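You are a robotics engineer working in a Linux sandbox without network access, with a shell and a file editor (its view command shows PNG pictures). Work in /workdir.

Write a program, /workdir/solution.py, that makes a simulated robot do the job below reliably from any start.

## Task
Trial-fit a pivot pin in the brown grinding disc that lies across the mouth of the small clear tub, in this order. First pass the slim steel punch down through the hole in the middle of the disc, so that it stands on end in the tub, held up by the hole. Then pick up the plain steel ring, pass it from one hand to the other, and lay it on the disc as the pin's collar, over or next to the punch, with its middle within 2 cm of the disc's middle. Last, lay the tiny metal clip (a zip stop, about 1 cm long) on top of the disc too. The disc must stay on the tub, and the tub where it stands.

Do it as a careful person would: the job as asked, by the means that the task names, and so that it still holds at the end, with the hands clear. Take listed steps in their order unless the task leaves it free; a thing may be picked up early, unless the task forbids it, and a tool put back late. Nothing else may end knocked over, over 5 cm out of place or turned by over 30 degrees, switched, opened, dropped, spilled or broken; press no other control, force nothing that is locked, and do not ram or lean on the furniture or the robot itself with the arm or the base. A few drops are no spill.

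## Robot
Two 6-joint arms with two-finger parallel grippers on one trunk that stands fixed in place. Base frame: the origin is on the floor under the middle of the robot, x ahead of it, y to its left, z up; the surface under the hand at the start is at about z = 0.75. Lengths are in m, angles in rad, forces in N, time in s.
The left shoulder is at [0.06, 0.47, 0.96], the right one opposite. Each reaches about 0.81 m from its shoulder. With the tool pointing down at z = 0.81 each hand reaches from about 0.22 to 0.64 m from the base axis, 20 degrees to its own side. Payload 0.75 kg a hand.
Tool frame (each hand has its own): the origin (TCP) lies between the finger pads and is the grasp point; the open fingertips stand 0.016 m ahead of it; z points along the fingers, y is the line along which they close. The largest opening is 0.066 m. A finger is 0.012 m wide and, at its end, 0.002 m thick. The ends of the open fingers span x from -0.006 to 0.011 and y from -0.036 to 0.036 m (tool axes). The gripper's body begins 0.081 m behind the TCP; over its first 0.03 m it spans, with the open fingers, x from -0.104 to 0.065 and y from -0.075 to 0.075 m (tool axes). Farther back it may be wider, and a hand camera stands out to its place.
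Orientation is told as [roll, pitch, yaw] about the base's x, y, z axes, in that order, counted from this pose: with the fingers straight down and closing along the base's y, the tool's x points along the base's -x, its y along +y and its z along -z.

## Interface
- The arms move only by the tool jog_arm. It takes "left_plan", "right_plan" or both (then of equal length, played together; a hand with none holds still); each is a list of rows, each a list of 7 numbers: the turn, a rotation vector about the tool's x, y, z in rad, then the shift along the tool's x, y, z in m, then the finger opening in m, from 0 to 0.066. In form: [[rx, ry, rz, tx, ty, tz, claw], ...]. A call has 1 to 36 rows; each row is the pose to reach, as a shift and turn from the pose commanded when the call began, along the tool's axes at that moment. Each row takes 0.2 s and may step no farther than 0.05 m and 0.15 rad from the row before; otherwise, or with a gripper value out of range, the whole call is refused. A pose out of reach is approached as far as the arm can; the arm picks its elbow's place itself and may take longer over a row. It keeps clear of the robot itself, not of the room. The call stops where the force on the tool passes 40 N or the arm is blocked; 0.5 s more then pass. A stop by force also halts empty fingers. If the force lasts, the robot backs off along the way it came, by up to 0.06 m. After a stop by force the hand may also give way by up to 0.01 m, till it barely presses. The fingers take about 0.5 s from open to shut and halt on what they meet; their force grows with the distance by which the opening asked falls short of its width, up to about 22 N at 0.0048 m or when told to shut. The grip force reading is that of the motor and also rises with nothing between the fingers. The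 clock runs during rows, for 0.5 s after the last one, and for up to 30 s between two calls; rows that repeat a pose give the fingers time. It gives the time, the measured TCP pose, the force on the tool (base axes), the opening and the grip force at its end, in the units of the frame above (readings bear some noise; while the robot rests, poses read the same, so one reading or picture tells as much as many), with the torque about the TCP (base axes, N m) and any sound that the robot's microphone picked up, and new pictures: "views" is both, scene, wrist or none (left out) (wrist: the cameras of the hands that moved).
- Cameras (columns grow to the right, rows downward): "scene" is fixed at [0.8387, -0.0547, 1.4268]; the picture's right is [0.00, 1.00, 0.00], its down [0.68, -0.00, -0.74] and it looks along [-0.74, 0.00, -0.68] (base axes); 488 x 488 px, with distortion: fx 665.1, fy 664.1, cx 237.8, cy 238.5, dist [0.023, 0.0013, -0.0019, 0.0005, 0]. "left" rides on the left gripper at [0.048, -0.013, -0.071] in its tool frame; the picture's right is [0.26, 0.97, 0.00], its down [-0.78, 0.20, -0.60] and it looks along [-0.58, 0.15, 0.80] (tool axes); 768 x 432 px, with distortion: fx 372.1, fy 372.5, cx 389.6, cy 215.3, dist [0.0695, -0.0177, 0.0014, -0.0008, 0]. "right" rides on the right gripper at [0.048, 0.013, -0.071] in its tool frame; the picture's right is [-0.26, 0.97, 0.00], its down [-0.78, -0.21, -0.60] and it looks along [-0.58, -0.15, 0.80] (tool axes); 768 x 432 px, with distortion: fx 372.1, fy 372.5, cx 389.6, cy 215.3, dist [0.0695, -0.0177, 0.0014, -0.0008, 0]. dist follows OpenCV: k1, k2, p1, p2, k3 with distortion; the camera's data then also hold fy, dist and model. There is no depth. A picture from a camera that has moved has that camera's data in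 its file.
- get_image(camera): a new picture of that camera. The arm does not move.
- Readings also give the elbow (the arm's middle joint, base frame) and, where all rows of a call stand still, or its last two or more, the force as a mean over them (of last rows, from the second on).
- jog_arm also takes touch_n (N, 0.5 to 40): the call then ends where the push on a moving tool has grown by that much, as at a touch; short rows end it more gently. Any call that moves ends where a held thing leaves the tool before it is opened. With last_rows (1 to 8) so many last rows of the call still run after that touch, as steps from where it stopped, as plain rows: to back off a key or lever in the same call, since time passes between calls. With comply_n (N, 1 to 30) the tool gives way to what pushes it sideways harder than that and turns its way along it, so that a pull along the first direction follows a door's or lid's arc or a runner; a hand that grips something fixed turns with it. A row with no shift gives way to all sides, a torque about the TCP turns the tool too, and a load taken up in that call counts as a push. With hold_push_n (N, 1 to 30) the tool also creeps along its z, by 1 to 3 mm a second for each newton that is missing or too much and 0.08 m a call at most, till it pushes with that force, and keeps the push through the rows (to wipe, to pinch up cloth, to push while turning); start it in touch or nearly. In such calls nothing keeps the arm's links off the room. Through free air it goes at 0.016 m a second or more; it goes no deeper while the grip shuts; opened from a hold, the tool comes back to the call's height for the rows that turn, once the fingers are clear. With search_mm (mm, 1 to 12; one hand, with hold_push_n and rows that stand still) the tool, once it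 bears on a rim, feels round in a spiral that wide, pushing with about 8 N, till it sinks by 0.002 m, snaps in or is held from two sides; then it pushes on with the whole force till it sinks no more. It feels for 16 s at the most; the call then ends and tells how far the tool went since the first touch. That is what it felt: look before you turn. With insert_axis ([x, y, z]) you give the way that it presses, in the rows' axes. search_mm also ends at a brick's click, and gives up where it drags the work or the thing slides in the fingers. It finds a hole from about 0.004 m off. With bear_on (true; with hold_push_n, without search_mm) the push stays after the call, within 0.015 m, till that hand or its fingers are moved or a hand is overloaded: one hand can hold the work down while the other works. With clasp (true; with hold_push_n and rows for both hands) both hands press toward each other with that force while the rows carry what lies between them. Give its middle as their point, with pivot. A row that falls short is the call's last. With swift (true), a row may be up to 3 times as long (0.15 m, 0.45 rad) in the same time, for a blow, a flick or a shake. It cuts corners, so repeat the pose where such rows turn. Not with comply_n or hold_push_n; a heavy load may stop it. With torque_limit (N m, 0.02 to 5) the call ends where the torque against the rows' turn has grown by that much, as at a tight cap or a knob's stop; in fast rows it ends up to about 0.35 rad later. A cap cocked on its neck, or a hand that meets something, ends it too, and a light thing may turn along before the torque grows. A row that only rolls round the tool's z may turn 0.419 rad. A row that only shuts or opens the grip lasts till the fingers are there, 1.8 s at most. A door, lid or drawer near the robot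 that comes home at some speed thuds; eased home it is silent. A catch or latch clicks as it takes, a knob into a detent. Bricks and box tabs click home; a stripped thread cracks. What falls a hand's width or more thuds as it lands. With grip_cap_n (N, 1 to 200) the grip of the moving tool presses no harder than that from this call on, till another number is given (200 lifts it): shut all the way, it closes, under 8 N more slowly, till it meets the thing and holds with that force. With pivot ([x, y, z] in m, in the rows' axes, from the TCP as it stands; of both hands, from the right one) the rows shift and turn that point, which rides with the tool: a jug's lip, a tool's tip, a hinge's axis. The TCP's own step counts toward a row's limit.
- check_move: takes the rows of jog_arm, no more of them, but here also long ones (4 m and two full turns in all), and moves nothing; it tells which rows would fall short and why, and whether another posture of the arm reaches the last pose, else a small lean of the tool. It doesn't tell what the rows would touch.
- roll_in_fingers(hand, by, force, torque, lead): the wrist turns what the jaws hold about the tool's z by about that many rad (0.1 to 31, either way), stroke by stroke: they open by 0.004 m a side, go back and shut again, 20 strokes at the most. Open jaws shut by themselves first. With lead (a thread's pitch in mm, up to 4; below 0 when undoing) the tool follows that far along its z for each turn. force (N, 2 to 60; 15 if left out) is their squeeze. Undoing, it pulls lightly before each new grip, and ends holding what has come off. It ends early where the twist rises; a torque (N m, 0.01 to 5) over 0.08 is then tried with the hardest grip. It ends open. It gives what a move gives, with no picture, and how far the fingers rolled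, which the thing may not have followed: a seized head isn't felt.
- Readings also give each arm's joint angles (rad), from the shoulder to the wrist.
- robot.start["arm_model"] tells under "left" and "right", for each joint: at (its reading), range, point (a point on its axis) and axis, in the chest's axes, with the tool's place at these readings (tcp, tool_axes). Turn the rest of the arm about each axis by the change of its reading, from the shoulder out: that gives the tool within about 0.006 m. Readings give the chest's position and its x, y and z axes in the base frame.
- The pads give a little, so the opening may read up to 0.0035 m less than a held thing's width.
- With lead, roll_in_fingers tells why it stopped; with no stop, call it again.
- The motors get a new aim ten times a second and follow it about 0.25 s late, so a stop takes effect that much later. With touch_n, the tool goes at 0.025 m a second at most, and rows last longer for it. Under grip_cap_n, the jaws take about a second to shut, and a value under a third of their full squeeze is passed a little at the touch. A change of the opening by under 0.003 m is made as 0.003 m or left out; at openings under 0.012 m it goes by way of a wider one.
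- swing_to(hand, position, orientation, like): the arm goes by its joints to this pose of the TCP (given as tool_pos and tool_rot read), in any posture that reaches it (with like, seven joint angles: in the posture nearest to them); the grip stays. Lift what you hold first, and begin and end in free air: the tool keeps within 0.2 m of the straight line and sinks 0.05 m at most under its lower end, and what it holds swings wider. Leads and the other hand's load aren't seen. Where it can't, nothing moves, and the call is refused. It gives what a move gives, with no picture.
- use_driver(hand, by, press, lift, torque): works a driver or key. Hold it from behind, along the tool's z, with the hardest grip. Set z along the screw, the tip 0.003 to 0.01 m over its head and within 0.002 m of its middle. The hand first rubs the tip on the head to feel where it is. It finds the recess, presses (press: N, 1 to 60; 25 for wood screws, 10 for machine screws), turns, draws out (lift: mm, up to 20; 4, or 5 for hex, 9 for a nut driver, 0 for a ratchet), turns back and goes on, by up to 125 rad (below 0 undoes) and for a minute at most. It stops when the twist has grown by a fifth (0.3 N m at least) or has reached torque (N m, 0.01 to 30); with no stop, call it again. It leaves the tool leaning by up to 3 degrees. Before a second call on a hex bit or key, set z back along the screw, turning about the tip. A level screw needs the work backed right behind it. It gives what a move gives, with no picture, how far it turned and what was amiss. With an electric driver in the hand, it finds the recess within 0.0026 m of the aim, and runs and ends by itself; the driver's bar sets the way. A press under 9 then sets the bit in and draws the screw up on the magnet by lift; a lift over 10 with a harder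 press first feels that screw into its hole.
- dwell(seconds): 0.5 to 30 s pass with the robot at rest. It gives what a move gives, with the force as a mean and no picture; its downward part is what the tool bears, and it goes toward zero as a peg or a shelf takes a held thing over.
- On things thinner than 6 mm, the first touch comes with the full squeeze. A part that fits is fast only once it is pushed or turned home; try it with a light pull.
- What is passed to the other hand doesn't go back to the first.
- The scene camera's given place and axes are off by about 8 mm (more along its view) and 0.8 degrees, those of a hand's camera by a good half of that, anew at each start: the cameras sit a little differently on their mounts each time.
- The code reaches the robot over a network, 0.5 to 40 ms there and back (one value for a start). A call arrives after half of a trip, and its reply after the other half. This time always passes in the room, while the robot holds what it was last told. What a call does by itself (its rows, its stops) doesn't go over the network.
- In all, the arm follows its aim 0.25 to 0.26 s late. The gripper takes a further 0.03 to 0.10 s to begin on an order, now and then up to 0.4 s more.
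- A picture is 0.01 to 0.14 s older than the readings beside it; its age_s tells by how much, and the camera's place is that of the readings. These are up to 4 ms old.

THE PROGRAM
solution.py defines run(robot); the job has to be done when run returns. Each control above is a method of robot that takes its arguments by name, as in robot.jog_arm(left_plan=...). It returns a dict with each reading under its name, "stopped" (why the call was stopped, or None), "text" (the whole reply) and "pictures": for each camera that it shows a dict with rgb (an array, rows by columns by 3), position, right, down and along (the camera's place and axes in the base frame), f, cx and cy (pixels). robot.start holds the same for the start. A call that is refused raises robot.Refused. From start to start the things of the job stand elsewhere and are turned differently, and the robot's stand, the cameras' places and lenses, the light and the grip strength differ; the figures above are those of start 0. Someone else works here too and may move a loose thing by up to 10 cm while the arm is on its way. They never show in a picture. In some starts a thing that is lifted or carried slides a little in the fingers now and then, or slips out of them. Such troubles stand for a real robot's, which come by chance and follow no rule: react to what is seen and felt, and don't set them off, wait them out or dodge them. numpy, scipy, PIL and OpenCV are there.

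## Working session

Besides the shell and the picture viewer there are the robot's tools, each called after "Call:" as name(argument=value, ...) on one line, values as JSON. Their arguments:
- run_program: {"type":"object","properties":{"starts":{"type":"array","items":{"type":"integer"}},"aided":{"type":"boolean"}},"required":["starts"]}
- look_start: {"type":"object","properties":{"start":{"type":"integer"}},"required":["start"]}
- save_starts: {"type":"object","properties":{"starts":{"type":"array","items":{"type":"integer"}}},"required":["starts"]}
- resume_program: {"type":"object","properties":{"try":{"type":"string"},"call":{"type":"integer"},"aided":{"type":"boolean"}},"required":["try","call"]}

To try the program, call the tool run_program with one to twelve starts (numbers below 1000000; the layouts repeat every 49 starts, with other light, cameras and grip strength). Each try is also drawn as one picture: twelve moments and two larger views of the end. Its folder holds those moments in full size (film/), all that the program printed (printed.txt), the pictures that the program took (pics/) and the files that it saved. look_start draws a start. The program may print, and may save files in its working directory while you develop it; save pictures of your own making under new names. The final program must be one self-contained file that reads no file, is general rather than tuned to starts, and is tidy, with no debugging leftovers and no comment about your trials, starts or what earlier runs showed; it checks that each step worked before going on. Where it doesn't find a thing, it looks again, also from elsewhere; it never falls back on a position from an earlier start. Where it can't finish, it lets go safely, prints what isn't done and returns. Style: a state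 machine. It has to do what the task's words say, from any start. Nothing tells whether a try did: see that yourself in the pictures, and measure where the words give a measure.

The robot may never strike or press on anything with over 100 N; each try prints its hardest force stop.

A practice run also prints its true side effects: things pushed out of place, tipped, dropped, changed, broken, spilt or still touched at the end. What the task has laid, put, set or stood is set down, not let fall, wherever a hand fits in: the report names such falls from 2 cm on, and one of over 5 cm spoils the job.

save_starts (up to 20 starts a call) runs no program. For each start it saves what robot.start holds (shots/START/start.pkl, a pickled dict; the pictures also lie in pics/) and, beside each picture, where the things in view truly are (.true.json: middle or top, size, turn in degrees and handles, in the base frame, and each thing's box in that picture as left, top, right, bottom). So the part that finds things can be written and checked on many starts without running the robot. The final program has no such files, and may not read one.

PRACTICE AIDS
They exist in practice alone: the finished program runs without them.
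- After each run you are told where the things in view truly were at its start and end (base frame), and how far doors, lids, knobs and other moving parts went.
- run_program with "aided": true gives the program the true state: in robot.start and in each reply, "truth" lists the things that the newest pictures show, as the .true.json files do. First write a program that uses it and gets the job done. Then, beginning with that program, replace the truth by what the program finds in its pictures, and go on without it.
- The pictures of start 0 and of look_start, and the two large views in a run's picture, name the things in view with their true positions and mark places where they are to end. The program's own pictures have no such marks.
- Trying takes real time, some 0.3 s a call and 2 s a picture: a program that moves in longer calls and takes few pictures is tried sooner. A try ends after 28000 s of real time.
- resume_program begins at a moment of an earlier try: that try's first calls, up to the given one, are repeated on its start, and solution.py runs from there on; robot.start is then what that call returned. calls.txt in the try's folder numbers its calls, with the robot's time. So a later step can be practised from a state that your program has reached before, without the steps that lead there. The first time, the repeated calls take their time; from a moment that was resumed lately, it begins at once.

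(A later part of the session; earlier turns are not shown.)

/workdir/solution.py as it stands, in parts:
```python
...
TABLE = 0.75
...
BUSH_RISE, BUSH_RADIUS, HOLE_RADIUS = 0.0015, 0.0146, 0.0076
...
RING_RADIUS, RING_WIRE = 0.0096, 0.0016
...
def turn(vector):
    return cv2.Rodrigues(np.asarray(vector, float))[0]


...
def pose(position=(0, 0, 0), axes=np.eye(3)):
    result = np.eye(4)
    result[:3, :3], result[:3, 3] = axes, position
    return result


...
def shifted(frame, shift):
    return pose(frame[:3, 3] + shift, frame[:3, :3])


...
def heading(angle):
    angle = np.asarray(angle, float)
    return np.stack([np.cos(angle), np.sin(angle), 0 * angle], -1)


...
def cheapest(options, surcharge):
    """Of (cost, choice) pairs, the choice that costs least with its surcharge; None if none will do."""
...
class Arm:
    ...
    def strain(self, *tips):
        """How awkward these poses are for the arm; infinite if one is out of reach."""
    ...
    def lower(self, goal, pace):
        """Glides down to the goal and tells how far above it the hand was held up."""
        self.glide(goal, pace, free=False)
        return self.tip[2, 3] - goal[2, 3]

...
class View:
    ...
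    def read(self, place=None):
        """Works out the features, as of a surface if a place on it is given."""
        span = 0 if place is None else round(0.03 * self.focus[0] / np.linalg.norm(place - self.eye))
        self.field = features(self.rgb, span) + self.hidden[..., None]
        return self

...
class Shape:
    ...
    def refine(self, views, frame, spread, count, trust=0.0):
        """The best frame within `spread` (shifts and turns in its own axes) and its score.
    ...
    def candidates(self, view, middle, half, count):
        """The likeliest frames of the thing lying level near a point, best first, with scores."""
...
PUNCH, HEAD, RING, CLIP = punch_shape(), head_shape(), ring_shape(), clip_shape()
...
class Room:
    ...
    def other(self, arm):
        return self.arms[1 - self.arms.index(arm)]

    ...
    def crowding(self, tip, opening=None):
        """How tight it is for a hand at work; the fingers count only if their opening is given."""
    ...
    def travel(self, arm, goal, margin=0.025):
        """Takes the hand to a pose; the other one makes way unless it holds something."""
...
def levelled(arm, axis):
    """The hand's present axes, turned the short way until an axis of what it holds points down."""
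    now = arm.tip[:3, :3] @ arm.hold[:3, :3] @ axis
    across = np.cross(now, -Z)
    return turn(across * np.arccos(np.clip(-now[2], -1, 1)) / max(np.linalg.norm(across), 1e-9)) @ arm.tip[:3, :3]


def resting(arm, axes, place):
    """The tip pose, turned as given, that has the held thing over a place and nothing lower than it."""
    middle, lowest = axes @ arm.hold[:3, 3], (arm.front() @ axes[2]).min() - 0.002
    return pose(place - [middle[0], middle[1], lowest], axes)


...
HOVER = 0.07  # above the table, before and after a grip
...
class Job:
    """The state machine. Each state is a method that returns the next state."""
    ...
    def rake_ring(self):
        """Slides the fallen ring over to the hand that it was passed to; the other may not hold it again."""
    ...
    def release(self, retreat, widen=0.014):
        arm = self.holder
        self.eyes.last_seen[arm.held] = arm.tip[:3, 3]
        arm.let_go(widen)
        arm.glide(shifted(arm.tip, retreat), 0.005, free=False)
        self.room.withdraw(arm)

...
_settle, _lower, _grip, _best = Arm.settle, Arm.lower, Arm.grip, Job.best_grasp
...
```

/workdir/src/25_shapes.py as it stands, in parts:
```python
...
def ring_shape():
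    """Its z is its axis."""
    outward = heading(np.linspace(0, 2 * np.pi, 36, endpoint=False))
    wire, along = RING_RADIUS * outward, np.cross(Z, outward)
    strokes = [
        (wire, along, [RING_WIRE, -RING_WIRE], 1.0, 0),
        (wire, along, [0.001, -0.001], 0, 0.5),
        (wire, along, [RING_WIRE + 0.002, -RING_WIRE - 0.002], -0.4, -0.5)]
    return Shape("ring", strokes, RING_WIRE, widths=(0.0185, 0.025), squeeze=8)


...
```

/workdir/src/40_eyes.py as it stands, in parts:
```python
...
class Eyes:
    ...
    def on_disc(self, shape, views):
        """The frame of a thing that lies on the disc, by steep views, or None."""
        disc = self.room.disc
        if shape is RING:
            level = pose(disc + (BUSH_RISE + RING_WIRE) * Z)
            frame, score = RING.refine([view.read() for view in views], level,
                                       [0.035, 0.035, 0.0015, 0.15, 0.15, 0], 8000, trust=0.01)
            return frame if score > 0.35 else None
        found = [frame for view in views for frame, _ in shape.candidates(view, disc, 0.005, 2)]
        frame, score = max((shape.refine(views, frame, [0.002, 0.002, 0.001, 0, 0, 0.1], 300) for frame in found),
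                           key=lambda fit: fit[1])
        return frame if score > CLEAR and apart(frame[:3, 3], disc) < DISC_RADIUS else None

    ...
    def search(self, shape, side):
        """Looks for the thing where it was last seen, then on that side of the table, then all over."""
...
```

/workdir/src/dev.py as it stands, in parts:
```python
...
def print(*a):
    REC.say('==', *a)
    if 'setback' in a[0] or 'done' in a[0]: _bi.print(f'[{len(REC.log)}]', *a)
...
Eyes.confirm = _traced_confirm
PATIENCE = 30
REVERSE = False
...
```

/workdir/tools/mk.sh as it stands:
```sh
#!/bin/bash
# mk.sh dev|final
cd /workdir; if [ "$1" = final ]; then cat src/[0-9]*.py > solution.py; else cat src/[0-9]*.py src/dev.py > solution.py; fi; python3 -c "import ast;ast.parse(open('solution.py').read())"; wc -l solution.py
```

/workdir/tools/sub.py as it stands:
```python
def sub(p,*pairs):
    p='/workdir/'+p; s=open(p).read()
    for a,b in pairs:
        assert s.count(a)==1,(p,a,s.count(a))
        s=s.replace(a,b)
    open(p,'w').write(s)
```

```bash
cd /workdir && cat > /tmp/e5.py <<'EOF'
exec(open('/workdir/tools/sub.py').read())
sub('src/40_eyes.py',
('''            level = pose(disc + (BUSH_RISE + RING_WIRE) * Z)
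            frame, score = RING.refine([view.read() for view in views], level,
                                       [0.035, 0.035, 0.0015, 0.15, 0.15, 0], 8000, trust=0.01)
            return frame if score > 0.35 else None
''','''            views = [view.read() for view in views]
            lying = pose(disc + (BUSH_RISE + RING_WIRE) * Z), [0.035, 0.035, 0.0015, 0.15, 0.15, 0]
            leaning = pose(disc + 0.008 * Z), [0.014, 0.014, 0.004, 0.9, 0.9, 0]  # against the punch
            frame, score = max((RING.refine(views, *guess, 8000, trust=0.01) for guess in (lying, leaning)),
                               key=lambda fit: fit[1] - fit[0][2, 3] * 15)
            return frame if score > 0.35 else None
'''))
s=open('/workdir/src/40_eyes.py').read()
a=s.index("            frame, score = max((RING.refine(views, *guess"); b=s.index("        found = [frame for view in views for frame, _ in shape.candidates(view, disc")
s=s[:a]+'''            for (guess, spread), least in ((lying, 0.38), (leaning, 0.35)):
                frame, score = RING.refine(views, guess, spread, 8000, trust=0.01)
                if score > least:
                    return frame
            return None
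'''+s[b:]
open('/workdir/src/40_eyes.py','w').write(s)
EOF
python3 /tmp/e5.py
cat > exp/rakeflag.py <<'EOF'

# test: after a real pass the ring is put down, and the first hand rakes it
PATIENCE = 40
_lay, _fr = Job.lay_ring, Job.fetch_ring
def lay_ring(self):
    if not hasattr(self, 'raked'):
        self.raked = False; arm, room = self.holder, self.room
        goal = None
        for r in (.08, .09, .1, .12):
            for az in (100, 120, 140, 160):
                place = np.r_[room.disc[:2], TABLE] + r * heading(np.radians(az))
                if goal is None and place[0] > .32:
                    goal = cheapest([(0, resting(arm, turn(y * Z) @ levelled(arm, Z), place)) for y in np.arange(0, 6.3, .3)], lambda t: arm.strain(t, shifted(t, HOVER * Z)) + self.room.crowding(t, .03))
        room.travel(arm, shifted(goal, HOVER * Z)); arm.lower(goal, .004); self.release(HOVER * Z)
        return self.inspect
    return _lay(self)
def fetch_ring(self):
    if getattr(self, 'raked', True) is False:
        self.raked = True; _best = self.best_way
        self.best_way = lambda shape, ways, arms: _best(shape, ways, {self.room.other(self.receiver): 0})
        try: return self.rake_ring()
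        finally: del self.best_way
    return _fr(self)
Job.lay_ring, Job.fetch_ring = lay_ring, fetch_ring
EOF
tools/mk.sh dev; cat exp/rakeflag.py >> solution.py
```

```text
1824 solution.py
```

Call:
run_program(starts=[13,14,18], aided=true)

```text
start 13: the program ran to its end; ended at 791 s after 292 calls; force stops 0; side effects: none; picture: runs/028_start13/film.png
truly, at the start (base frame, m): steel punch middle [0.538, 0.155, 0.754], turned -60.0 degrees; small lidded tub middle [0.427, -0.06, 0.774], turned -90.0 degrees; steel ring middle [0.607, 0.114, 0.752], turned 32.0 degrees; grinding disc middle [0.427, -0.06, 0.8], turned -90.0 degrees; zip stop middle [0.389, -0.213, 0.751], turned -126.0 degrees
truly, at the end (base frame, m): steel punch middle [0.427, -0.058, 0.786], turned 64.0 degrees; small lidded tub middle [0.427, -0.06, 0.774], turned -90.0 degrees; steel ring middle [0.427, -0.055, 0.804], turned -26.0 degrees; grinding disc middle [0.427, -0.06, 0.8], turned -90.0 degrees; zip stop middle [0.411, -0.086, 0.803], turned -126.0 degrees; lid middle [0.497, -0.48, 0.847], turned -90.0 degrees; lid middle [0.347, -0.47, 0.758], turned -90.0 degrees; parts jar middle [0.497, -0.48, 0.797], turned -90.0 degrees; lid middle [0.657, -0.425, 0.809], turned -90.0 degrees; left lid clip middle [0.657, -0.338, 0.798], turned to -0.0 degrees (shut 0.0, open 100.0); right lid clip middle [0.657, -0.512, 0.798], turned to -0.0 degrees (shut 0.0, open 100.0); clip-lid box middle [0.657, -0.425, 0.78], turned -90.0 degrees
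truly, parts that move: left lid clip turns from 0 (shut) to 100 (open) degrees: -0 at the start, -0 to -0 on the way, -0 at the end; right lid clip turns from 0 (shut) to 100 (open) degrees: -0 at the start, -0 to -0 on the way, -0 at the end
[292] all done
calls 292 looks 74 time 791.0 cpu 66

start 14: the program ran to its end; ended at 759 s after 273 calls; force stops 0; side effects: none; picture: runs/028_start14/film.png
truly, at the start (base frame, m): steel punch middle [0.411, 0.165, 0.754], turned -113.0 degrees; small lidded tub middle [0.434, -0.06, 0.774], turned -90.0 degrees; steel ring middle [0.587, 0.146, 0.752], turned 130.0 degrees; grinding disc middle [0.434, -0.06, 0.8], turned -90.0 degrees; zip stop middle [0.471, -0.26, 0.751], turned -100.0 degrees; lid middle [0.504, -0.48, 0.847], turned -90.0 degrees; left lid clip middle [0.664, -0.338, 0.798], turned to -0.0 degrees (shut 0.0, open 100.0); lid middle [0.354, -0.47, 0.758], turned -90.0 degrees; parts jar middle [0.504, -0.48, 0.797], turned -90.0 degrees; lid middle [0.664, -0.425, 0.809], turned -90.0 degrees; clip-lid box middle [0.664, -0.425, 0.78], turned -90.0 degrees
truly, at the end (base frame, m): steel punch middle [0.435, -0.058, 0.786], turned 87.0 degrees; small lidded tub middle [0.434, -0.06, 0.774], turned -90.0 degrees; steel ring middle [0.437, -0.056, 0.804], turned -141.0 degrees; grinding disc middle [0.434, -0.06, 0.8], turned -90.0 degrees; zip stop middle [0.405, -0.06, 0.803], turned 171.0 degrees; lid middle [0.504, -0.48, 0.847], turned -90.0 degrees; lid middle [0.354, -0.47, 0.758], turned -90.0 degrees; parts jar middle [0.504, -0.48, 0.797], turned -90.0 degrees; lid middle [0.664, -0.425, 0.809], turned -90.0 degrees; left lid clip middle [0.664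, -0.338, 0.798], turned to -0.0 degrees (shut 0.0, open 100.0); right lid clip middle [0.664, -0.512, 0.798], turned to -0.0 degrees (shut 0.0, open 100.0); clip-lid box middle [0.664, -0.425, 0.78], turned -90.0 degrees
truly, parts that move: left lid clip turns from 0 (shut) to 100 (open) degrees: -0 at the start, -0 to -0 on the way, -0 at the end; right lid clip turns from 0 (shut) to 100 (open) degrees: -0 at the start, -0 to -0 on the way, -0 at the end
[102] setback: the left arm was stopped: stopped in row 11 (left hand): the held thing left the tool; the commanded pose is now the measured one
[273] all done
calls 273 looks 64 time 758.7 cpu 64

start 18: the program ran to its end; ended at 802 s after 286 calls; force stops 0; side effects: none; picture: runs/028_start18/film.png
truly, at the start (base frame, m): steel punch middle [0.473, 0.211, 0.754], turned 169.0 degrees; small lidded tub middle [0.455, -0.06, 0.774], turned -90.0 degrees; steel ring middle [0.515, 0.101, 0.752], turned -176.0 degrees; grinding disc middle [0.455, -0.06, 0.8], turned -90.0 degrees; zip stop middle [0.599, -0.153, 0.751], turned -40.0 degrees; lid middle [0.375, -0.47, 0.758], turned -90.0 degrees
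truly, at the end (base frame, m): steel punch middle [0.455, -0.057, 0.786], turned 111.0 degrees; small lidded tub middle [0.455, -0.06, 0.774], turned -90.0 degrees; steel ring middle [0.456, -0.055, 0.804], turned 5.0 degrees; grinding disc middle [0.455, -0.06, 0.8], turned -90.0 degrees; zip stop middle [0.457, -0.088, 0.803], turned -11.0 degrees; lid middle [0.525, -0.48, 0.847], turned -90.0 degrees; lid middle [0.375, -0.47, 0.758], turned -90.0 degrees; parts jar middle [0.525, -0.48, 0.797], turned -90.0 degrees; lid middle [0.685, -0.425, 0.809], turned -90.0 degrees; left lid clip middle [0.685, -0.338, 0.798], turned to -0.0 degrees (shut 0.0, open 100.0)
truly, parts that move: left lid clip turns from 0 (shut) to 100 (open) degrees: -0 at the start, -0 to -0 on the way, -0 at the end; digital scale tare button slides from 0 (shut) to 2 (open) mm: -0 at the start, -0 to -0 on the way, -0 at the end; stapler arm turns from 0 (shut) to 9 (open) degrees: -0 at the start, -0 to -0 on the way, -0 at the end
[99] setback: the left arm was stopped: stopped in row 16 (left hand): the held thing left the tool; the commanded pose is now the measured one
[286] all done
calls 286 looks 73 time 802.1 cpu 61
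```

```bash
cd /workdir && for s in 13 14 18; do echo "--- $s"; awk '/fetch ring/{f=1} /fetch clip/{f=0} f' runs/028_start$s/trace.txt | grep -E "==|TRUTH|grasp|shut" | cut -c1-150 | head -34; done
```

```text
--- 13
123   328 == fetch ring
130   354   grasp left z [ 0.44 -0.29 -0.85] x [-0.71  0.47 -0.53] open 0.038 strain 0.06 crowd 0.00
138   375   grasp left z [ 0.44 -0.29 -0.85] x [-0.71  0.47 -0.53] open 0.038 strain 0.06 crowd 0.00
148   394 TRUTH steel ring [0.607, 0.114, 0.752] -> [0.608, 0.115, 0.753] 33.0 0
148   394   shut left 21.7 tip [610.9 110.4 756.6] drift [ 0.4 -1.2  1.2]
149   398 == pass ring
163   434   shut right 22.0 tip [374.4  57.7 885.3] drift [ 0.3 -0.1  0.3]
166   439 == lay ring
169   458 TRUTH steel ring [0.366, -0.009, 0.827] -> [0.365, -0.008, 0.756] -10.0 178
170   459 TRUTH steel ring [0.365, -0.008, 0.756] -> [0.365, -0.008, 0.752] -10.0 180
173   466 == inspect
181   490 == fetch ring
191   519   grasp left z [-0.   -0.24 -0.97] x [ 0.71  0.69 -0.17] open 0.001 strain 0.00 crowd 0.00
202   552 TRUTH steel ring [0.365, -0.007, 0.752] -> [0.341, -0.003, 0.752] -20.0 180
205   559 == fetch ring
212   583   grasp right z [ 0.  0. -1.] x [-0.56  0.83  0.  ] open 0.038 strain 0.02 crowd 0.00
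220   600   shut right 21.4 tip [338.5  -2.8 751.8] drift [0.8 1.4 0.6]
221   604 == lay ring
237   639 TRUTH steel ring [0.426, -0.056, 0.815] -> [0.427, -0.055, 0.805] -26.0 178
240   644 == inspect
--- 14
 86   225 == fetch ring
 93   249   grasp left z [ 0.34 -0.23 -0.91] x [-0.76  0.51 -0.41] open 0.038 strain 0.01 crowd 0.00
100   265 TRUTH steel ring [0.587, 0.146, 0.752] -> [0.585, 0.148, 0.752] 128.0 0
100   265   shut left 19.5 tip [596.5 147.6 756. ] drift [ 1.6 -0.6  0.8]
101   269 == pass ring
102   276 TRUTH steel ring [0.585, 0.15, 0.837] -> [0.498, 0.163, 0.752] 28.0 0
102   276 == setback: the left arm was stopped: stopped in row 11 (left hand): the held thing left the tool; the commanded pose is now the measured on
102   276 == recover
103   278   shut left 0.0 tip [490.8 135.6 824. ] drift [ 0.   0.1 -0.1]
107   284 == inspect
112   304 == fetch ring
119   328   grasp left z [ 0.  0. -1.] x [0.92 0.38 0.  ] open 0.038 strain 0.00 crowd 0.00
128   346 TRUTH steel ring [0.498, 0.163, 0.752] -> [0.498, 0.165, 0.752] 27.0 0
128   346   shut left 21.6 tip [500.5 168.1 752.6] drift [0.2 0.7 0.5]
129   350 == pass ring
147   396   shut right 22.1 tip [427.7 127.9 897.9] drift [-0.2 -0.1 -0.1]
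150   402 == lay ring
155   426 TRUTH steel ring [0.36, -0.032, 0.826] -> [0.358, -0.031, 0.757] -119.0 176
156   427 TRUTH steel ring [0.358, -0.031, 0.757] -> [0.358, -0.031, 0.752] -119.0 180
159   434 == inspect
167   455 == fetch ring
178   493   grasp left z [ 0.07 -0.23 -0.97] x [-0.46 -0.87  0.17] open 0.001 strain 0.00 crowd 0.00
189   526 TRUTH steel ring [0.359, -0.031, 0.752] -> [0.355, -0.015, 0.752] -122.0 180
192   532 == fetch ring
200   559   grasp right z [ 0.  0. -1.] x [-0.83  0.56  0.  ] open 0.038 strain 0.10 crowd 0.00
208   578   shut right 22.1 tip [360.8 -12.9 752.1] drift [-0.1 -0.2  0.4]
209   582 == lay ring
224   614 TRUTH steel ring [0.437, -0.056, 0.807] -> [0.437, -0.056, 0.804] -141.0 180
226   618 == inspect
--- 18
 84   235 == fetch ring
 91   256   grasp left z [ 0.23 -0.15 -0.96] x [-0.8   0.53 -0.28] open 0.038 strain 0.01 crowd 0.00
 98   274   shut left 21.6 tip [522.7  97.2 753.6] drift [-0.   0.2  0.3]
 99   278 TRUTH steel ring [0.515, 0.101, 0.752] -> [0.624, 0.161, 0.752] -147.0 180
 99   278 == setback: the left arm was stopped: stopped in row 16 (left hand): the held thing left the tool; the commanded pose is now the measured on
 99   278 == recover
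100   280   shut left 0.0 tip [522.9  96.8 838.7] drift [ 0.1 -0.1  0.1]
104   285 == inspect
109   306 == fetch ring
116   329   grasp left z [ 0.44 -0.29 -0.85] x [-0.71  0.47 -0.53] open 0.038 strain 0.04 crowd 0.00
124   354   grasp left z [ 0.44 -0.29 -0.85] x [-0.71  0.47 -0.53] open 0.038 strain 0.04 crowd 0.00
135   379 TRUTH steel ring [0.624, 0.161, 0.752] -> [0.625, 0.162, 0.753] -147.0 180
135   379   shut left 21.4 tip [636.1 155.7 755.4] drift [-0.4  0.  -0.1]
136   383 == pass ring
151   419   shut right 22.1 tip [402.5 132.4 915.3] drift [0.2 0.3 0.5]
154   424 == lay ring
157   440 TRUTH steel ring [0.379, -0.034, 0.827] -> [0.379, -0.032, 0.758] 13.0 3
158   442 TRUTH steel ring [0.379, -0.032, 0.758] -> [0.379, -0.033, 0.752] 13.0 0
161   448 == inspect
169   472 == fetch ring
182   523   grasp left z [ 0.14 -0.2  -0.97] x [ 0.98 -0.14  0.17] open 0.001 strain 0.05 crowd 0.01
194   555 TRUTH steel ring [0.378, -0.033, 0.752] -> [0.367, -0.017, 0.752] 13.0 0
195   557 TRUTH steel ring [0.367, -0.017, 0.752] -> [0.367, -0.015, 0.752] 13.0 0
197   562 == fetch ring
205   591   grasp right z [ 0.  0. -1.] x [-0.71  0.71  0.  ] open 0.038 strain 0.08 crowd 0.00
213   610   shut right 22.1 tip [371.5 -16.7 752.8] drift [-0.   0.3  1.2]
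214   614 == lay ring
229   645 TRUTH steel ring [0.456, -0.055, 0.809] -> [0.456, -0.055, 0.804] 5.0 0
231   649 == inspect
```

```bash
cd /workdir && cat > /tmp/shuts.py <<'EOF'
import glob,re
out=[]
for f in sorted(glob.glob('/workdir/runs/01[56]_start*/trace.txt')+glob.glob('/workdir/runs/02[78]_start*/trace.txt')):
    L=open(f).read().split('\n'); st=''
    for i,l in enumerate(L):
        m=re.search(r'== (.*)',l)
        if m: st=m.group(1)
        m=re.search(r'shut (\w+) ([\d.]+)',l)
        if m and st in('fetch ring','pass ring'):
            res='?'
            for k in L[i+1:]:
                if 'left the tool' in k: res='LOST'; break
                if 'setback' in k: res='sb'; break
                if '== inspect' in k or ('shut' in k): res='ok'; break
            out.append((float(m.group(2)),st[:4],res))
print(' '.join(f'{a}{b[0]}{"" if c=="ok" else ":"+c}' for a,b,c in sorted(out)))
EOF
python3 /tmp/shuts.py
```

```text
19.5f:LOST 21.4f:LOST 21.4f 21.4f 21.5f 21.5f 21.6f:LOST 21.6f 21.6f 21.6f:sb 21.7f:LOST 21.7f 21.7f 21.8f:LOST 21.8f 21.8f 22.0f 22.0f 22.0p 22.0p 22.0p 22.1f:LOST 22.1f 22.1f 22.1f 22.1f 22.1p:LOST 22.1p 22.1p 22.1p 22.1p 22.1p 22.2f:LOST 22.2f 22.2p 22.2p 22.3f 22.3f 22.3f 22.3p
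```

```bash
cd /workdir && sed -i 's/widths=(0.0185, 0.025)/widths=(0.0205, 0.025)/' src/25_shapes.py && sed -i 's/^PATIENCE = 30$/PATIENCE = 45/' src/dev.py && tools/mk.sh dev
```

```text
1824 solution.py
```

Call:
run_program(starts=[15,19,20,21,22,23,24,25,26,27,28,29], aided=true)

```text
start 15: the program ran to its end; ended at 627 s after 234 calls; force stops 0; side effects: none; picture: runs/029_start15/film.png
truly, at the start (base frame, m): steel punch middle [0.452, 0.144, 0.754], turned -2.0 degrees; small lidded tub middle [0.373, -0.06, 0.774], turned -90.0 degrees; steel ring middle [0.549, 0.09, 0.752], turned -81.0 degrees; grinding disc middle [0.373, -0.06, 0.8], turned -90.0 degrees; zip stop middle [0.559, -0.199, 0.751], turned -5.0 degrees; lid middle [0.443, -0.48, 0.847], turned -90.0 degrees; lid middle [0.293, -0.47, 0.758], turned -90.0 degrees; left lid clip middle [0.603, -0.338, 0.798], turned to -0.0 degrees (shut 0.0, open 100.0); parts jar middle [0.443, -0.48, 0.797], turned -90.0 degrees
truly, at the end (base frame, m): steel punch middle [0.374, -0.058, 0.786], turned 81.0 degrees; small lidded tub middle [0.373, -0.06, 0.774], turned -90.0 degrees; steel ring middle [0.375, -0.056, 0.804], turned 84.0 degrees; grinding disc middle [0.373, -0.06, 0.8], turned -90.0 degrees; zip stop middle [0.359, -0.085, 0.803], turned 56.0 degrees; lid middle [0.443, -0.48, 0.847], turned -90.0 degrees; lid middle [0.293, -0.47, 0.758], turned -90.0 degrees; parts jar middle [0.443, -0.48, 0.797], turned -90.0 degrees; lid middle [0.603, -0.425, 0.809], turned -90.0 degrees; left lid clip middle [0.603, -0.338, 0.798], turned to -0.0 degrees (shut 0.0, open 100.0); clip-lid box middle [0.603, -0.425, 0.78], turned -90.0 degrees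; right lid clip middle [0.603, -0.512, 0.798], turned to -0.0 degrees (shut 0.0, open 100.0)
truly, parts that move: left lid clip turns from 0 (shut) to 100 (open) degrees: -0 at the start, -0 to -0 on the way, -0 at the end; right lid clip turns from 0 (shut) to 100 (open) degrees: -0 at the start, -0 to -0 on the way, -0 at the end; digital scale tare button slides from 0 (shut) to 2 (open) mm: -0 at the start, -0 to -0 on the way, -0 at the end
[216] setback: the disc is not where it was
[234] all done
calls 234 looks 61 time 627.3 cpu 43

start 19: the program ran to its end; ended at 505 s after 185 calls; force stops 0; side effects: none; picture: runs/029_start19/film.png
truly, at the start (base frame, m): steel punch middle [0.374, 0.217, 0.754], turned 176.0 degrees; small lidded tub middle [0.379, -0.06, 0.774], turned -90.0 degrees; steel ring middle [0.544, 0.215, 0.752], turned -174.0 degrees; grinding disc middle [0.379, -0.06, 0.8], turned -90.0 degrees; zip stop middle [0.283, -0.24, 0.751], turned -97.0 degrees; lid middle [0.449, -0.48, 0.847], turned -90.0 degrees; left lid clip middle [0.609, -0.338, 0.798], turned to -0.0 degrees (shut 0.0, open 100.0); lid middle [0.299, -0.47, 0.758], turned -90.0 degrees; parts jar middle [0.449, -0.48, 0.797], turned -90.0 degrees
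truly, at the end (base frame, m): steel punch middle [0.381, -0.058, 0.786], turned 31.0 degrees; small lidded tub middle [0.379, -0.06, 0.774], turned -90.0 degrees; steel ring middle [0.383, -0.058, 0.804], turned 49.0 degrees; grinding disc middle [0.379, -0.06, 0.8], turned -90.0 degrees; zip stop middle [0.35, -0.06, 0.803], turned -8.0 degrees; lid middle [0.449, -0.48, 0.847], turned -90.0 degrees; lid middle [0.299, -0.47, 0.758], turned -90.0 degrees; parts jar middle [0.449, -0.48, 0.797], turned -90.0 degrees; lid middle [0.609, -0.425, 0.809], turned -90.0 degrees; left lid clip middle [0.609, -0.338, 0.798], turned to -0.0 degrees (shut 0.0, open 100.0); clip-lid box middle [0.609, -0.425, 0.78], turned -90.0 degrees; right lid clip middle [0.609, -0.512, 0.798], turned to -0.0 degrees (shut 0.0, open 100.0)
truly, parts that move: left lid clip turns from 0 (shut) to 100 (open) degrees: -0 at the start, -0 to -0 on the way, -0 at the end; right lid clip turns from 0 (shut) to 100 (open) degrees: -0 at the start, -0 to -0 on the way, -0 at the end
[185] all done
calls 185 looks 45 time 505.2 cpu 31

start 20: the program ran to its end; ended at 587 s after 217 calls; force stops 0; side effects: none; picture: runs/029_start20/film.png
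truly, at the start (base frame, m): steel punch middle [0.323, 0.158, 0.754], turned -135.0 degrees; small lidded tub middle [0.41, -0.091, 0.774], turned -90.0 degrees; steel ring middle [0.455, 0.133, 0.752], turned 4.0 degrees; grinding disc middle [0.41, -0.091, 0.8], turned -90.0 degrees; zip stop middle [0.495, -0.212, 0.751], turned -167.0 degrees
truly, at the end (base frame, m): steel punch middle [0.41, -0.089, 0.786], turned 81.0 degrees; small lidded tub middle [0.41, -0.091, 0.774], turned -90.0 degrees; steel ring middle [0.411, -0.087, 0.804], turned -151.0 degrees; grinding disc middle [0.41, -0.091, 0.8], turned -90.0 degrees; zip stop middle [0.425, -0.117, 0.803], turned 117.0 degrees; lid middle [0.48, -0.511, 0.847], turned -90.0 degrees; lid middle [0.33, -0.501, 0.758], turned -90.0 degrees; parts jar middle [0.48, -0.511, 0.797], turned -90.0 degrees; lid middle [0.64, -0.456, 0.809], turned -90.0 degrees; left lid clip middle [0.64, -0.369, 0.798], turned to -0.0 degrees (shut 0.0, open 100.0); clip-lid box middle [0.64, -0.456, 0.78], turned -90.0 degrees; right lid clip middle [0.64, -0.543, 0.798], turned to -0.0 degrees (shut 0.0, open 100.0)
truly, parts that move: left lid clip turns from 0 (shut) to 100 (open) degrees: -0 at the start, -0 to -0 on the way, -0 at the end; right lid clip turns from 0 (shut) to 100 (open) degrees: -0 at the start, -0 to -0 on the way, -0 at the end
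[166] setback: the fingers have not caught the clip: they read 0.0000 m
[217] all done
calls 217 looks 59 time 587.5 cpu 43

start 21: the program ran to its end; ended at 586 s after 211 calls; force stops 0; side effects: none; picture: runs/029_start21/film.png
truly, at the start (base frame, m): steel punch middle [0.384, 0.083, 0.754], turned 67.0 degrees; small lidded tub middle [0.463, -0.06, 0.774], turned -90.0 degrees; steel ring middle [0.518, 0.115, 0.752], turned 158.0 degrees; grinding disc middle [0.463, -0.06, 0.8], turned -90.0 degrees; zip stop middle [0.559, -0.167, 0.751], turned -99.0 degrees; lid middle [0.383, -0.47, 0.758], turned -90.0 degrees; lid middle [0.533, -0.48, 0.847], turned -90.0 degrees
truly, at the end (base frame, m): steel punch middle [0.46, -0.059, 0.786], turned 163.0 degrees; small lidded tub middle [0.463, -0.06, 0.774], turned -90.0 degrees; steel ring middle [0.458, -0.058, 0.804], turned -156.0 degrees; grinding disc middle [0.463, -0.06, 0.8], turned -90.0 degrees; zip stop middle [0.464, -0.089, 0.803], turned -89.0 degrees; lid middle [0.383, -0.47, 0.758], turned -90.0 degrees; lid middle [0.533, -0.48, 0.847], turned -90.0 degrees; parts jar middle [0.533, -0.48, 0.797], turned -90.0 degrees; lid middle [0.693, -0.425, 0.809], turned -90.0 degrees
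truly, parts that move: left lid clip turns from 0 (shut) to 100 (open) degrees: -0 at the start, -0 to -0 on the way, -0 at the end; stapler arm turns from 0 (shut) to 9 (open) degrees: -0 at the start, -0 to -0 on the way, -0 at the end; digital scale tare button slides from 0 (shut) to 2 (open) mm: -0 at the start, -0 to -0 on the way, -0 at the end
[164] setback: the fingers have not caught the clip: they read 0.0000 m
[211] all done
calls 211 looks 52 time 586.3 cpu 37

start 22: the program ran to its end; ended at 944 s after 283 calls; force stops 0; side effects: steel ring on the floor; steel ring was dropped, not set down; picture: runs/029_start22/film.png
truly, at the start (base frame, m): steel punch middle [0.395, 0.228, 0.754], turned 63.0 degrees; small lidded tub middle [0.417, -0.06, 0.774], turned -90.0 degrees; steel ring middle [0.504, 0.191, 0.752], turned 156.0 degrees; grinding disc middle [0.417, -0.06, 0.8], turned -90.0 degrees; zip stop middle [0.373, -0.181, 0.751], turned -155.0 degrees; lid middle [0.487, -0.48, 0.847], turned -90.0 degrees; left lid clip middle [0.647, -0.338, 0.798], turned to -0.0 degrees (shut 0.0, open 100.0); lid middle [0.337, -0.47, 0.758], turned -90.0 degrees; parts jar middle [0.487, -0.48, 0.797], turned -90.0 degrees; lid middle [0.647, -0.425, 0.809], turned -90.0 degrees; clip-lid box middle [0.647, -0.425, 0.78], turned -90.0 degrees
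truly, at the end (base frame, m): steel punch middle [0.416, -0.058, 0.786], turned 107.0 degrees; small lidded tub middle [0.417, -0.06, 0.774], turned -90.0 degrees; grinding disc middle [0.417, -0.06, 0.8], turned -90.0 degrees; zip stop middle [0.373, -0.181, 0.751], turned -155.0 degrees; lid middle [0.487, -0.48, 0.847], turned -90.0 degrees; lid middle [0.337, -0.47, 0.758], turned -90.0 degrees; parts jar middle [0.487, -0.48, 0.797], turned -90.0 degrees; lid middle [0.647, -0.425, 0.809], turned -90.0 degrees; left lid clip middle [0.647, -0.338, 0.798], turned to -0.0 degrees (shut 0.0, open 100.0); right lid clip middle [0.647, -0.512, 0.798], turned to -0.0 degrees (shut 0.0, open 100.0); clip-lid box middle [0.647, -0.425, 0.78], turned -90.0 degrees
truly, parts that move: left lid clip turns from 0 (shut) to 100 (open) degrees: -0 at the start, -0 to -0 on the way, -0 at the end; right lid clip turns from 0 (shut) to 100 (open) degrees: -0 at the start, -0 to -0 on the way, -0 at the end; digital scale tare button slides from 0 (shut) to 2 (open) mm: -0 at the start, -0 to -0 on the way, -0 at the end
[98] setback: the left arm was stopped: stopped in row 19 (left hand): the held thing left the tool; the commanded pose is now the measured one
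[166] setback: the ring is not to be found
[222] setback: the ring is not to be found
[282] setback: the ring is not to be found
[283] not done: ring, clip
calls 283 looks 93 time 944.5 cpu 69

start 23: the program ran to its end; ended at 509 s after 192 calls; force stops 0; side effects: none; picture: runs/029_start23/film.png
truly, at the start (base frame, m): steel punch middle [0.475, 0.087, 0.754], turned -156.0 degrees; small lidded tub middle [0.507, -0.06, 0.774], turned -90.0 degrees; steel ring middle [0.568, 0.211, 0.752], turned 2.0 degrees; grinding disc middle [0.507, -0.06, 0.8], turned -90.0 degrees; zip stop middle [0.673, -0.195, 0.751], turned 86.0 degrees; lid middle [0.427, -0.47, 0.758], turned -90.0 degrees; lid middle [0.577, -0.48, 0.847], turned -90.0 degrees; left lid clip middle [0.737, -0.338, 0.798], turned to -0.0 degrees (shut 0.0, open 100.0)
truly, at the end (base frame, m): steel punch middle [0.507, -0.058, 0.786], turned 75.0 degrees; small lidded tub middle [0.507, -0.06, 0.774], turned -90.0 degrees; steel ring middle [0.508, -0.056, 0.804], turned 116.0 degrees; grinding disc middle [0.507, -0.06, 0.8], turned -90.0 degrees; zip stop middle [0.506, -0.089, 0.803], turned 174.0 degrees; lid middle [0.427, -0.47, 0.758], turned -90.0 degrees; lid middle [0.577, -0.48, 0.847], turned -90.0 degrees; parts jar middle [0.577, -0.48, 0.797], turned -90.0 degrees
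truly, parts that move: left lid clip turns from 0 (shut) to 100 (open) degrees: -0 at the start, -0 to -0 on the way, -0 at the end; digital scale tare button slides from 0 (shut) to 2 (open) mm: -0 at the start, -0 to -0 on the way, -0 at the end
[192] all done
calls 192 looks 44 time 508.8 cpu 33

start 24: the program ran to its end; ended at 480 s after 173 calls; force stops 0; side effects: none; picture: runs/029_start24/film.png
truly, at the start (base frame, m): steel punch middle [0.427, 0.218, 0.754], turned 86.0 degrees; small lidded tub middle [0.446, -0.06, 0.774], turned -90.0 degrees; steel ring middle [0.474, 0.213, 0.752], turned 146.0 degrees; grinding disc middle [0.446, -0.06, 0.8], turned -90.0 degrees; lid middle [0.516, -0.48, 0.847], turned -90.0 degrees; lid middle [0.366, -0.47, 0.758], turned -90.0 degrees; parts jar middle [0.516, -0.48, 0.797], turned -90.0 degrees; left lid clip middle [0.676, -0.338, 0.798], turned to -0.0 degrees (shut 0.0, open 100.0); open gusset bag middle [0.74, -0.22, 0.778]; lid middle [0.676, -0.425, 0.809], turned -90.0 degrees; open gusset bag middle [0.74, -0.11, 0.778]; clip-lid box middle [0.676, -0.425, 0.78], turned -90.0 degrees
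truly, at the end (base frame, m): steel punch middle [0.445, -0.062, 0.786], turned -105.0 degrees; small lidded tub middle [0.446, -0.06, 0.774], turned -90.0 degrees; steel ring middle [0.446, -0.066, 0.804], turned -112.0 degrees; grinding disc middle [0.446, -0.06, 0.8], turned -90.0 degrees; zip stop middle [0.42, -0.045, 0.803], turned -39.0 degrees; lid middle [0.516, -0.48, 0.847], turned -90.0 degrees; lid middle [0.366, -0.47, 0.758], turned -90.0 degrees; parts jar middle [0.516, -0.48, 0.797], turned -90.0 degrees; lid middle [0.676, -0.425, 0.809], turned -90.0 degrees; left lid clip middle [0.676, -0.338, 0.798], turned to -0.0 degrees (shut 0.0, open 100.0); clip-lid box middle [0.676, -0.425, 0.78], turned -90.0 degrees; right lid clip middle [0.676, -0.512, 0.798], turned to -0.0 degrees (shut 0.0, open 100.0)
truly, parts that move: left lid clip turns from 0 (shut) to 100 (open) degrees: -0 at the start, -0 to -0 on the way, -0 at the end; right lid clip turns from 0 (shut) to 100 (open) degrees: -0 at the start, -0 to -0 on the way, -0 at the end
[173] all done
calls 173 looks 44 time 480.2 cpu 30

start 25: the program ran to its end; ended at 508 s after 184 calls; force stops 0; side effects: none; picture: runs/029_start25/film.png
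truly, at the start (base frame, m): steel punch middle [0.38, 0.179, 0.754], turned 32.0 degrees; small lidded tub middle [0.379, -0.06, 0.774], turned -90.0 degrees; steel ring middle [0.518, 0.184, 0.752], turned 83.0 degrees; grinding disc middle [0.379, -0.06, 0.8], turned -90.0 degrees; zip stop middle [0.375, -0.333, 0.751], turned -80.0 degrees; lid middle [0.449, -0.48, 0.847], turned -90.0 degrees; left lid clip middle [0.609, -0.338, 0.798], turned to -0.0 degrees (shut 0.0, open 100.0); lid middle [0.299, -0.47, 0.758], turned -90.0 degrees; parts jar middle [0.449, -0.48, 0.797], turned -90.0 degrees; lid middle [0.609, -0.425, 0.809], turned -90.0 degrees
truly, at the end (base frame, m): steel punch middle [0.382, -0.058, 0.786], turned 52.0 degrees; small lidded tub middle [0.379, -0.06, 0.774], turned -90.0 degrees; steel ring middle [0.383, -0.057, 0.804], turned -26.0 degrees; grinding disc middle [0.38, -0.059, 0.8], turned -90.0 degrees; zip stop middle [0.366, -0.085, 0.803], turned -110.0 degrees; lid middle [0.449, -0.48, 0.847], turned -90.0 degrees; lid middle [0.299, -0.47, 0.758], turned -90.0 degrees; parts jar middle [0.449, -0.48, 0.797], turned -90.0 degrees; lid middle [0.609, -0.425, 0.809], turned -90.0 degrees; left lid clip middle [0.609, -0.338, 0.798], turned to -0.0 degrees (shut 0.0, open 100.0); clip-lid box middle [0.609, -0.425, 0.78], turned -90.0 degrees; right lid clip middle [0.609, -0.512, 0.798], turned to -0.0 degrees (shut 0.0, open 100.0)
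truly, parts that move: left lid clip turns from 0 (shut) to 100 (open) degrees: -0 at the start, -0 to -0 on the way, -0 at the end; right lid clip turns from 0 (shut) to 100 (open) degrees: -0 at the start, -0 to -0 on the way, -0 at the end
[184] all done
calls 184 looks 46 time 507.9 cpu 31

start 26: the program ran to its end; ended at 575 s after 212 calls; force stops 0; side effects: none; picture: runs/029_start26/film.png
truly, at the start (base frame, m): steel punch middle [0.495, 0.156, 0.754], turned 89.0 degrees; small lidded tub middle [0.41, 0.014, 0.774], turned -90.0 degrees; steel ring middle [0.529, 0.261, 0.752], turned 147.0 degrees; grinding disc middle [0.41, 0.014, 0.8], turned -90.0 degrees; zip stop middle [0.546, -0.178, 0.751], turned -142.0 degrees; lid middle [0.48, -0.406, 0.847], turned -90.0 degrees; lid middle [0.33, -0.396, 0.758], turned -90.0 degrees; parts jar middle [0.48, -0.406, 0.797], turned -90.0 degrees; left lid clip middle [0.64, -0.264, 0.798], turned to -0.0 degrees (shut 0.0, open 100.0); lid middle [0.64, -0.351, 0.809], turned -90.0 degrees; clip-lid box middle [0.64, -0.351, 0.78], turned -90.0 degrees
truly, at the end (base frame, m): steel punch middle [0.408, 0.016, 0.786], turned 104.0 degrees; small lidded tub middle [0.41, 0.014, 0.774], turned -90.0 degrees; steel ring middle [0.407, 0.019, 0.804], turned -111.0 degrees; grinding disc middle [0.41, 0.014, 0.8], turned -90.0 degrees; zip stop middle [0.395, -0.011, 0.803], turned -107.0 degrees; lid middle [0.48, -0.406, 0.847], turned -90.0 degrees; lid middle [0.33, -0.396, 0.758], turned -90.0 degrees; parts jar middle [0.48, -0.406, 0.797], turned -90.0 degrees; lid middle [0.64, -0.351, 0.809], turned -90.0 degrees; right lid clip middle [0.64, -0.438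, 0.798], turned to -0.0 degrees (shut 0.0, open 100.0); clip-lid box middle [0.64, -0.351, 0.78], turned -90.0 degrees; left lid clip middle [0.64, -0.264, 0.798], turned to -0.0 degrees (shut 0.0, open 100.0)
truly, parts that move: left lid clip turns from 0 (shut) to 100 (open) degrees: -0 at the start, -0 to -0 on the way, -0 at the end; right lid clip turns from 0 (shut) to 100 (open) degrees: -0 at the start, -0 to -0 on the way, -0 at the end; stapler arm turns from 0 (shut) to 9 (open) degrees: -0 at the start, -0 to -0 on the way, -0 at the end
[160] setback: the fingers have not caught the clip: they read 0.0000 m
[212] all done
calls 212 looks 53 time 574.6 cpu 39

start 27: the program ran to its end; ended at 582 s after 217 calls; force stops 0; side effects: none; picture: runs/029_start27/film.png
truly, at the start (base frame, m): steel punch middle [0.431, 0.194, 0.754], turned 122.0 degrees; small lidded tub middle [0.426, -0.06, 0.774], turned -90.0 degrees; steel ring middle [0.462, 0.078, 0.752], turned 103.0 degrees; grinding disc middle [0.426, -0.06, 0.8], turned -90.0 degrees; zip stop middle [0.361, -0.134, 0.751], turned -115.0 degrees; lid middle [0.496, -0.48, 0.847], turned -90.0 degrees
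truly, at the end (base frame, m): steel punch middle [0.426, -0.058, 0.786], turned 62.0 degrees; small lidded tub middle [0.426, -0.06, 0.774], turned -90.0 degrees; steel ring middle [0.427, -0.056, 0.804], turned 27.0 degrees; grinding disc middle [0.426, -0.06, 0.8], turned -90.0 degrees; zip stop middle [0.425, -0.089, 0.803], turned 94.0 degrees; lid middle [0.496, -0.48, 0.847], turned -90.0 degrees; lid middle [0.346, -0.47, 0.758], turned -90.0 degrees; parts jar middle [0.496, -0.48, 0.797], turned -90.0 degrees; lid middle [0.656, -0.425, 0.809], turned -90.0 degrees; left lid clip middle [0.656, -0.338, 0.798], turned to -0.0 degrees (shut 0.0, open 100.0); right lid clip middle [0.656, -0.512, 0.798], turned to -0.0 degrees (shut 0.0, open 100.0); clip-lid box middle [0.656, -0.425, 0.78], turned -90.0 degrees
truly, parts that move: left lid clip turns from 0 (shut) to 100 (open) degrees: -0 at the start, -0 to -0 on the way, -0 at the end; right lid clip turns from 0 (shut) to 100 (open) degrees: -0 at the start, -0 to -0 on the way, -0 at the end
[102] setback: the left arm was stopped: stopped in row 3 (left hand): the held thing left the tool; the commanded pose is now the measured one
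[217] all done
calls 217 looks 55 time 581.7 cpu 39

start 28: the program ran to its end; ended at 548 s after 203 calls; force stops 0; side effects: none; picture: runs/029_start28/film.png
truly, at the start (base frame, m): steel punch middle [0.412, 0.135, 0.754], turned 113.0 degrees; small lidded tub middle [0.389, -0.11, 0.774], turned -90.0 degrees; steel ring middle [0.515, 0.031, 0.752], turned -156.0 degrees; grinding disc middle [0.389, -0.11, 0.8], turned -90.0 degrees; zip stop middle [0.292, -0.245, 0.751], turned -107.0 degrees; lid middle [0.459, -0.53, 0.847], turned -90.0 degrees; left lid clip middle [0.619, -0.388, 0.798], turned to -0.0 degrees (shut 0.0, open 100.0); parts jar middle [0.459, -0.53, 0.797], turned -90.0 degrees; lid middle [0.309, -0.52, 0.758], turned -90.0 degrees; lid middle [0.619, -0.475, 0.809], turned -90.0 degrees
truly, at the end (base frame, m): steel punch middle [0.387, -0.108, 0.786], turned 156.0 degrees; small lidded tub middle [0.389, -0.11, 0.774], turned -90.0 degrees; steel ring middle [0.385, -0.106, 0.804], turned -41.0 degrees; grinding disc middle [0.389, -0.11, 0.8], turned -90.0 degrees; zip stop middle [0.415, -0.124, 0.803], turned 165.0 degrees; lid middle [0.459, -0.53, 0.847], turned -90.0 degrees; lid middle [0.309, -0.52, 0.758], turned -90.0 degrees; parts jar middle [0.459, -0.53, 0.797], turned -90.0 degrees; lid middle [0.619, -0.475, 0.809], turned -90.0 degrees; left lid clip middle [0.619, -0.388, 0.798], turned to -0.0 degrees (shut 0.0, open 100.0); clip-lid box middle [0.619, -0.475, 0.78], turned -90.0 degrees; right lid clip middle [0.619, -0.562, 0.798], turned to -0.0 degrees (shut 0.0, open 100.0)
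truly, parts that move: left lid clip turns from 0 (shut) to 100 (open) degrees: -0 at the start, -0 to -0 on the way, -0 at the end; right lid clip turns from 0 (shut) to 100 (open) degrees: -0 at the start, -0 to -0 on the way, -0 at the end
[203] all done
calls 203 looks 54 time 548.3 cpu 37

start 29: the program ran to its end; ended at 488 s after 168 calls; force stops 0; side effects: none; picture: runs/029_start29/film.png
truly, at the start (base frame, m): steel punch middle [0.373, 0.177, 0.754], turned 160.0 degrees; small lidded tub middle [0.441, -0.01, 0.774], turned -90.0 degrees; steel ring middle [0.483, 0.265, 0.752], turned -46.0 degrees; grinding disc middle [0.441, -0.01, 0.8], turned -90.0 degrees; lid middle [0.361, -0.42, 0.758], turned -90.0 degrees; lid middle [0.511, -0.43, 0.847], turned -90.0 degrees; parts jar middle [0.511, -0.43, 0.797], turned -90.0 degrees; left lid clip middle [0.671, -0.288, 0.798], turned to -0.0 degrees (shut 0.0, open 100.0)
truly, at the end (base frame, m): steel punch middle [0.443, -0.01, 0.786], turned 17.0 degrees; small lidded tub middle [0.441, -0.01, 0.774], turned -90.0 degrees; steel ring middle [0.445, -0.007, 0.804], turned 83.0 degrees; grinding disc middle [0.441, -0.01, 0.8], turned -90.0 degrees; lid middle [0.511, -0.43, 0.847], turned -90.0 degrees; lid middle [0.361, -0.42, 0.758], turned -90.0 degrees; parts jar middle [0.511, -0.43, 0.797], turned -90.0 degrees; lid middle [0.671, -0.375, 0.809], turned -90.0 degrees; right lid clip middle [0.671, -0.462, 0.798], turned to -0.0 degrees (shut 0.0, open 100.0); clip-lid box middle [0.671, -0.375, 0.78], turned -90.0 degrees; left lid clip middle [0.671, -0.288, 0.798], turned to -0.0 degrees (shut 0.0, open 100.0)
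truly, parts that move: left lid clip turns from 0 (shut) to 100 (open) degrees: -0 at the start, -0 to -0 on the way, -0 at the end; right lid clip turns from 0 (shut) to 100 (open) degrees: -0 at the start, -0 to -0 on the way, -0 at the end; stapler arm turns from 0 (shut) to 9 (open) degrees: -0 at the start, -0 to -0 on the way, -0 at the end
[168] all done
calls 168 looks 44 time 488.2 cpu 32
```

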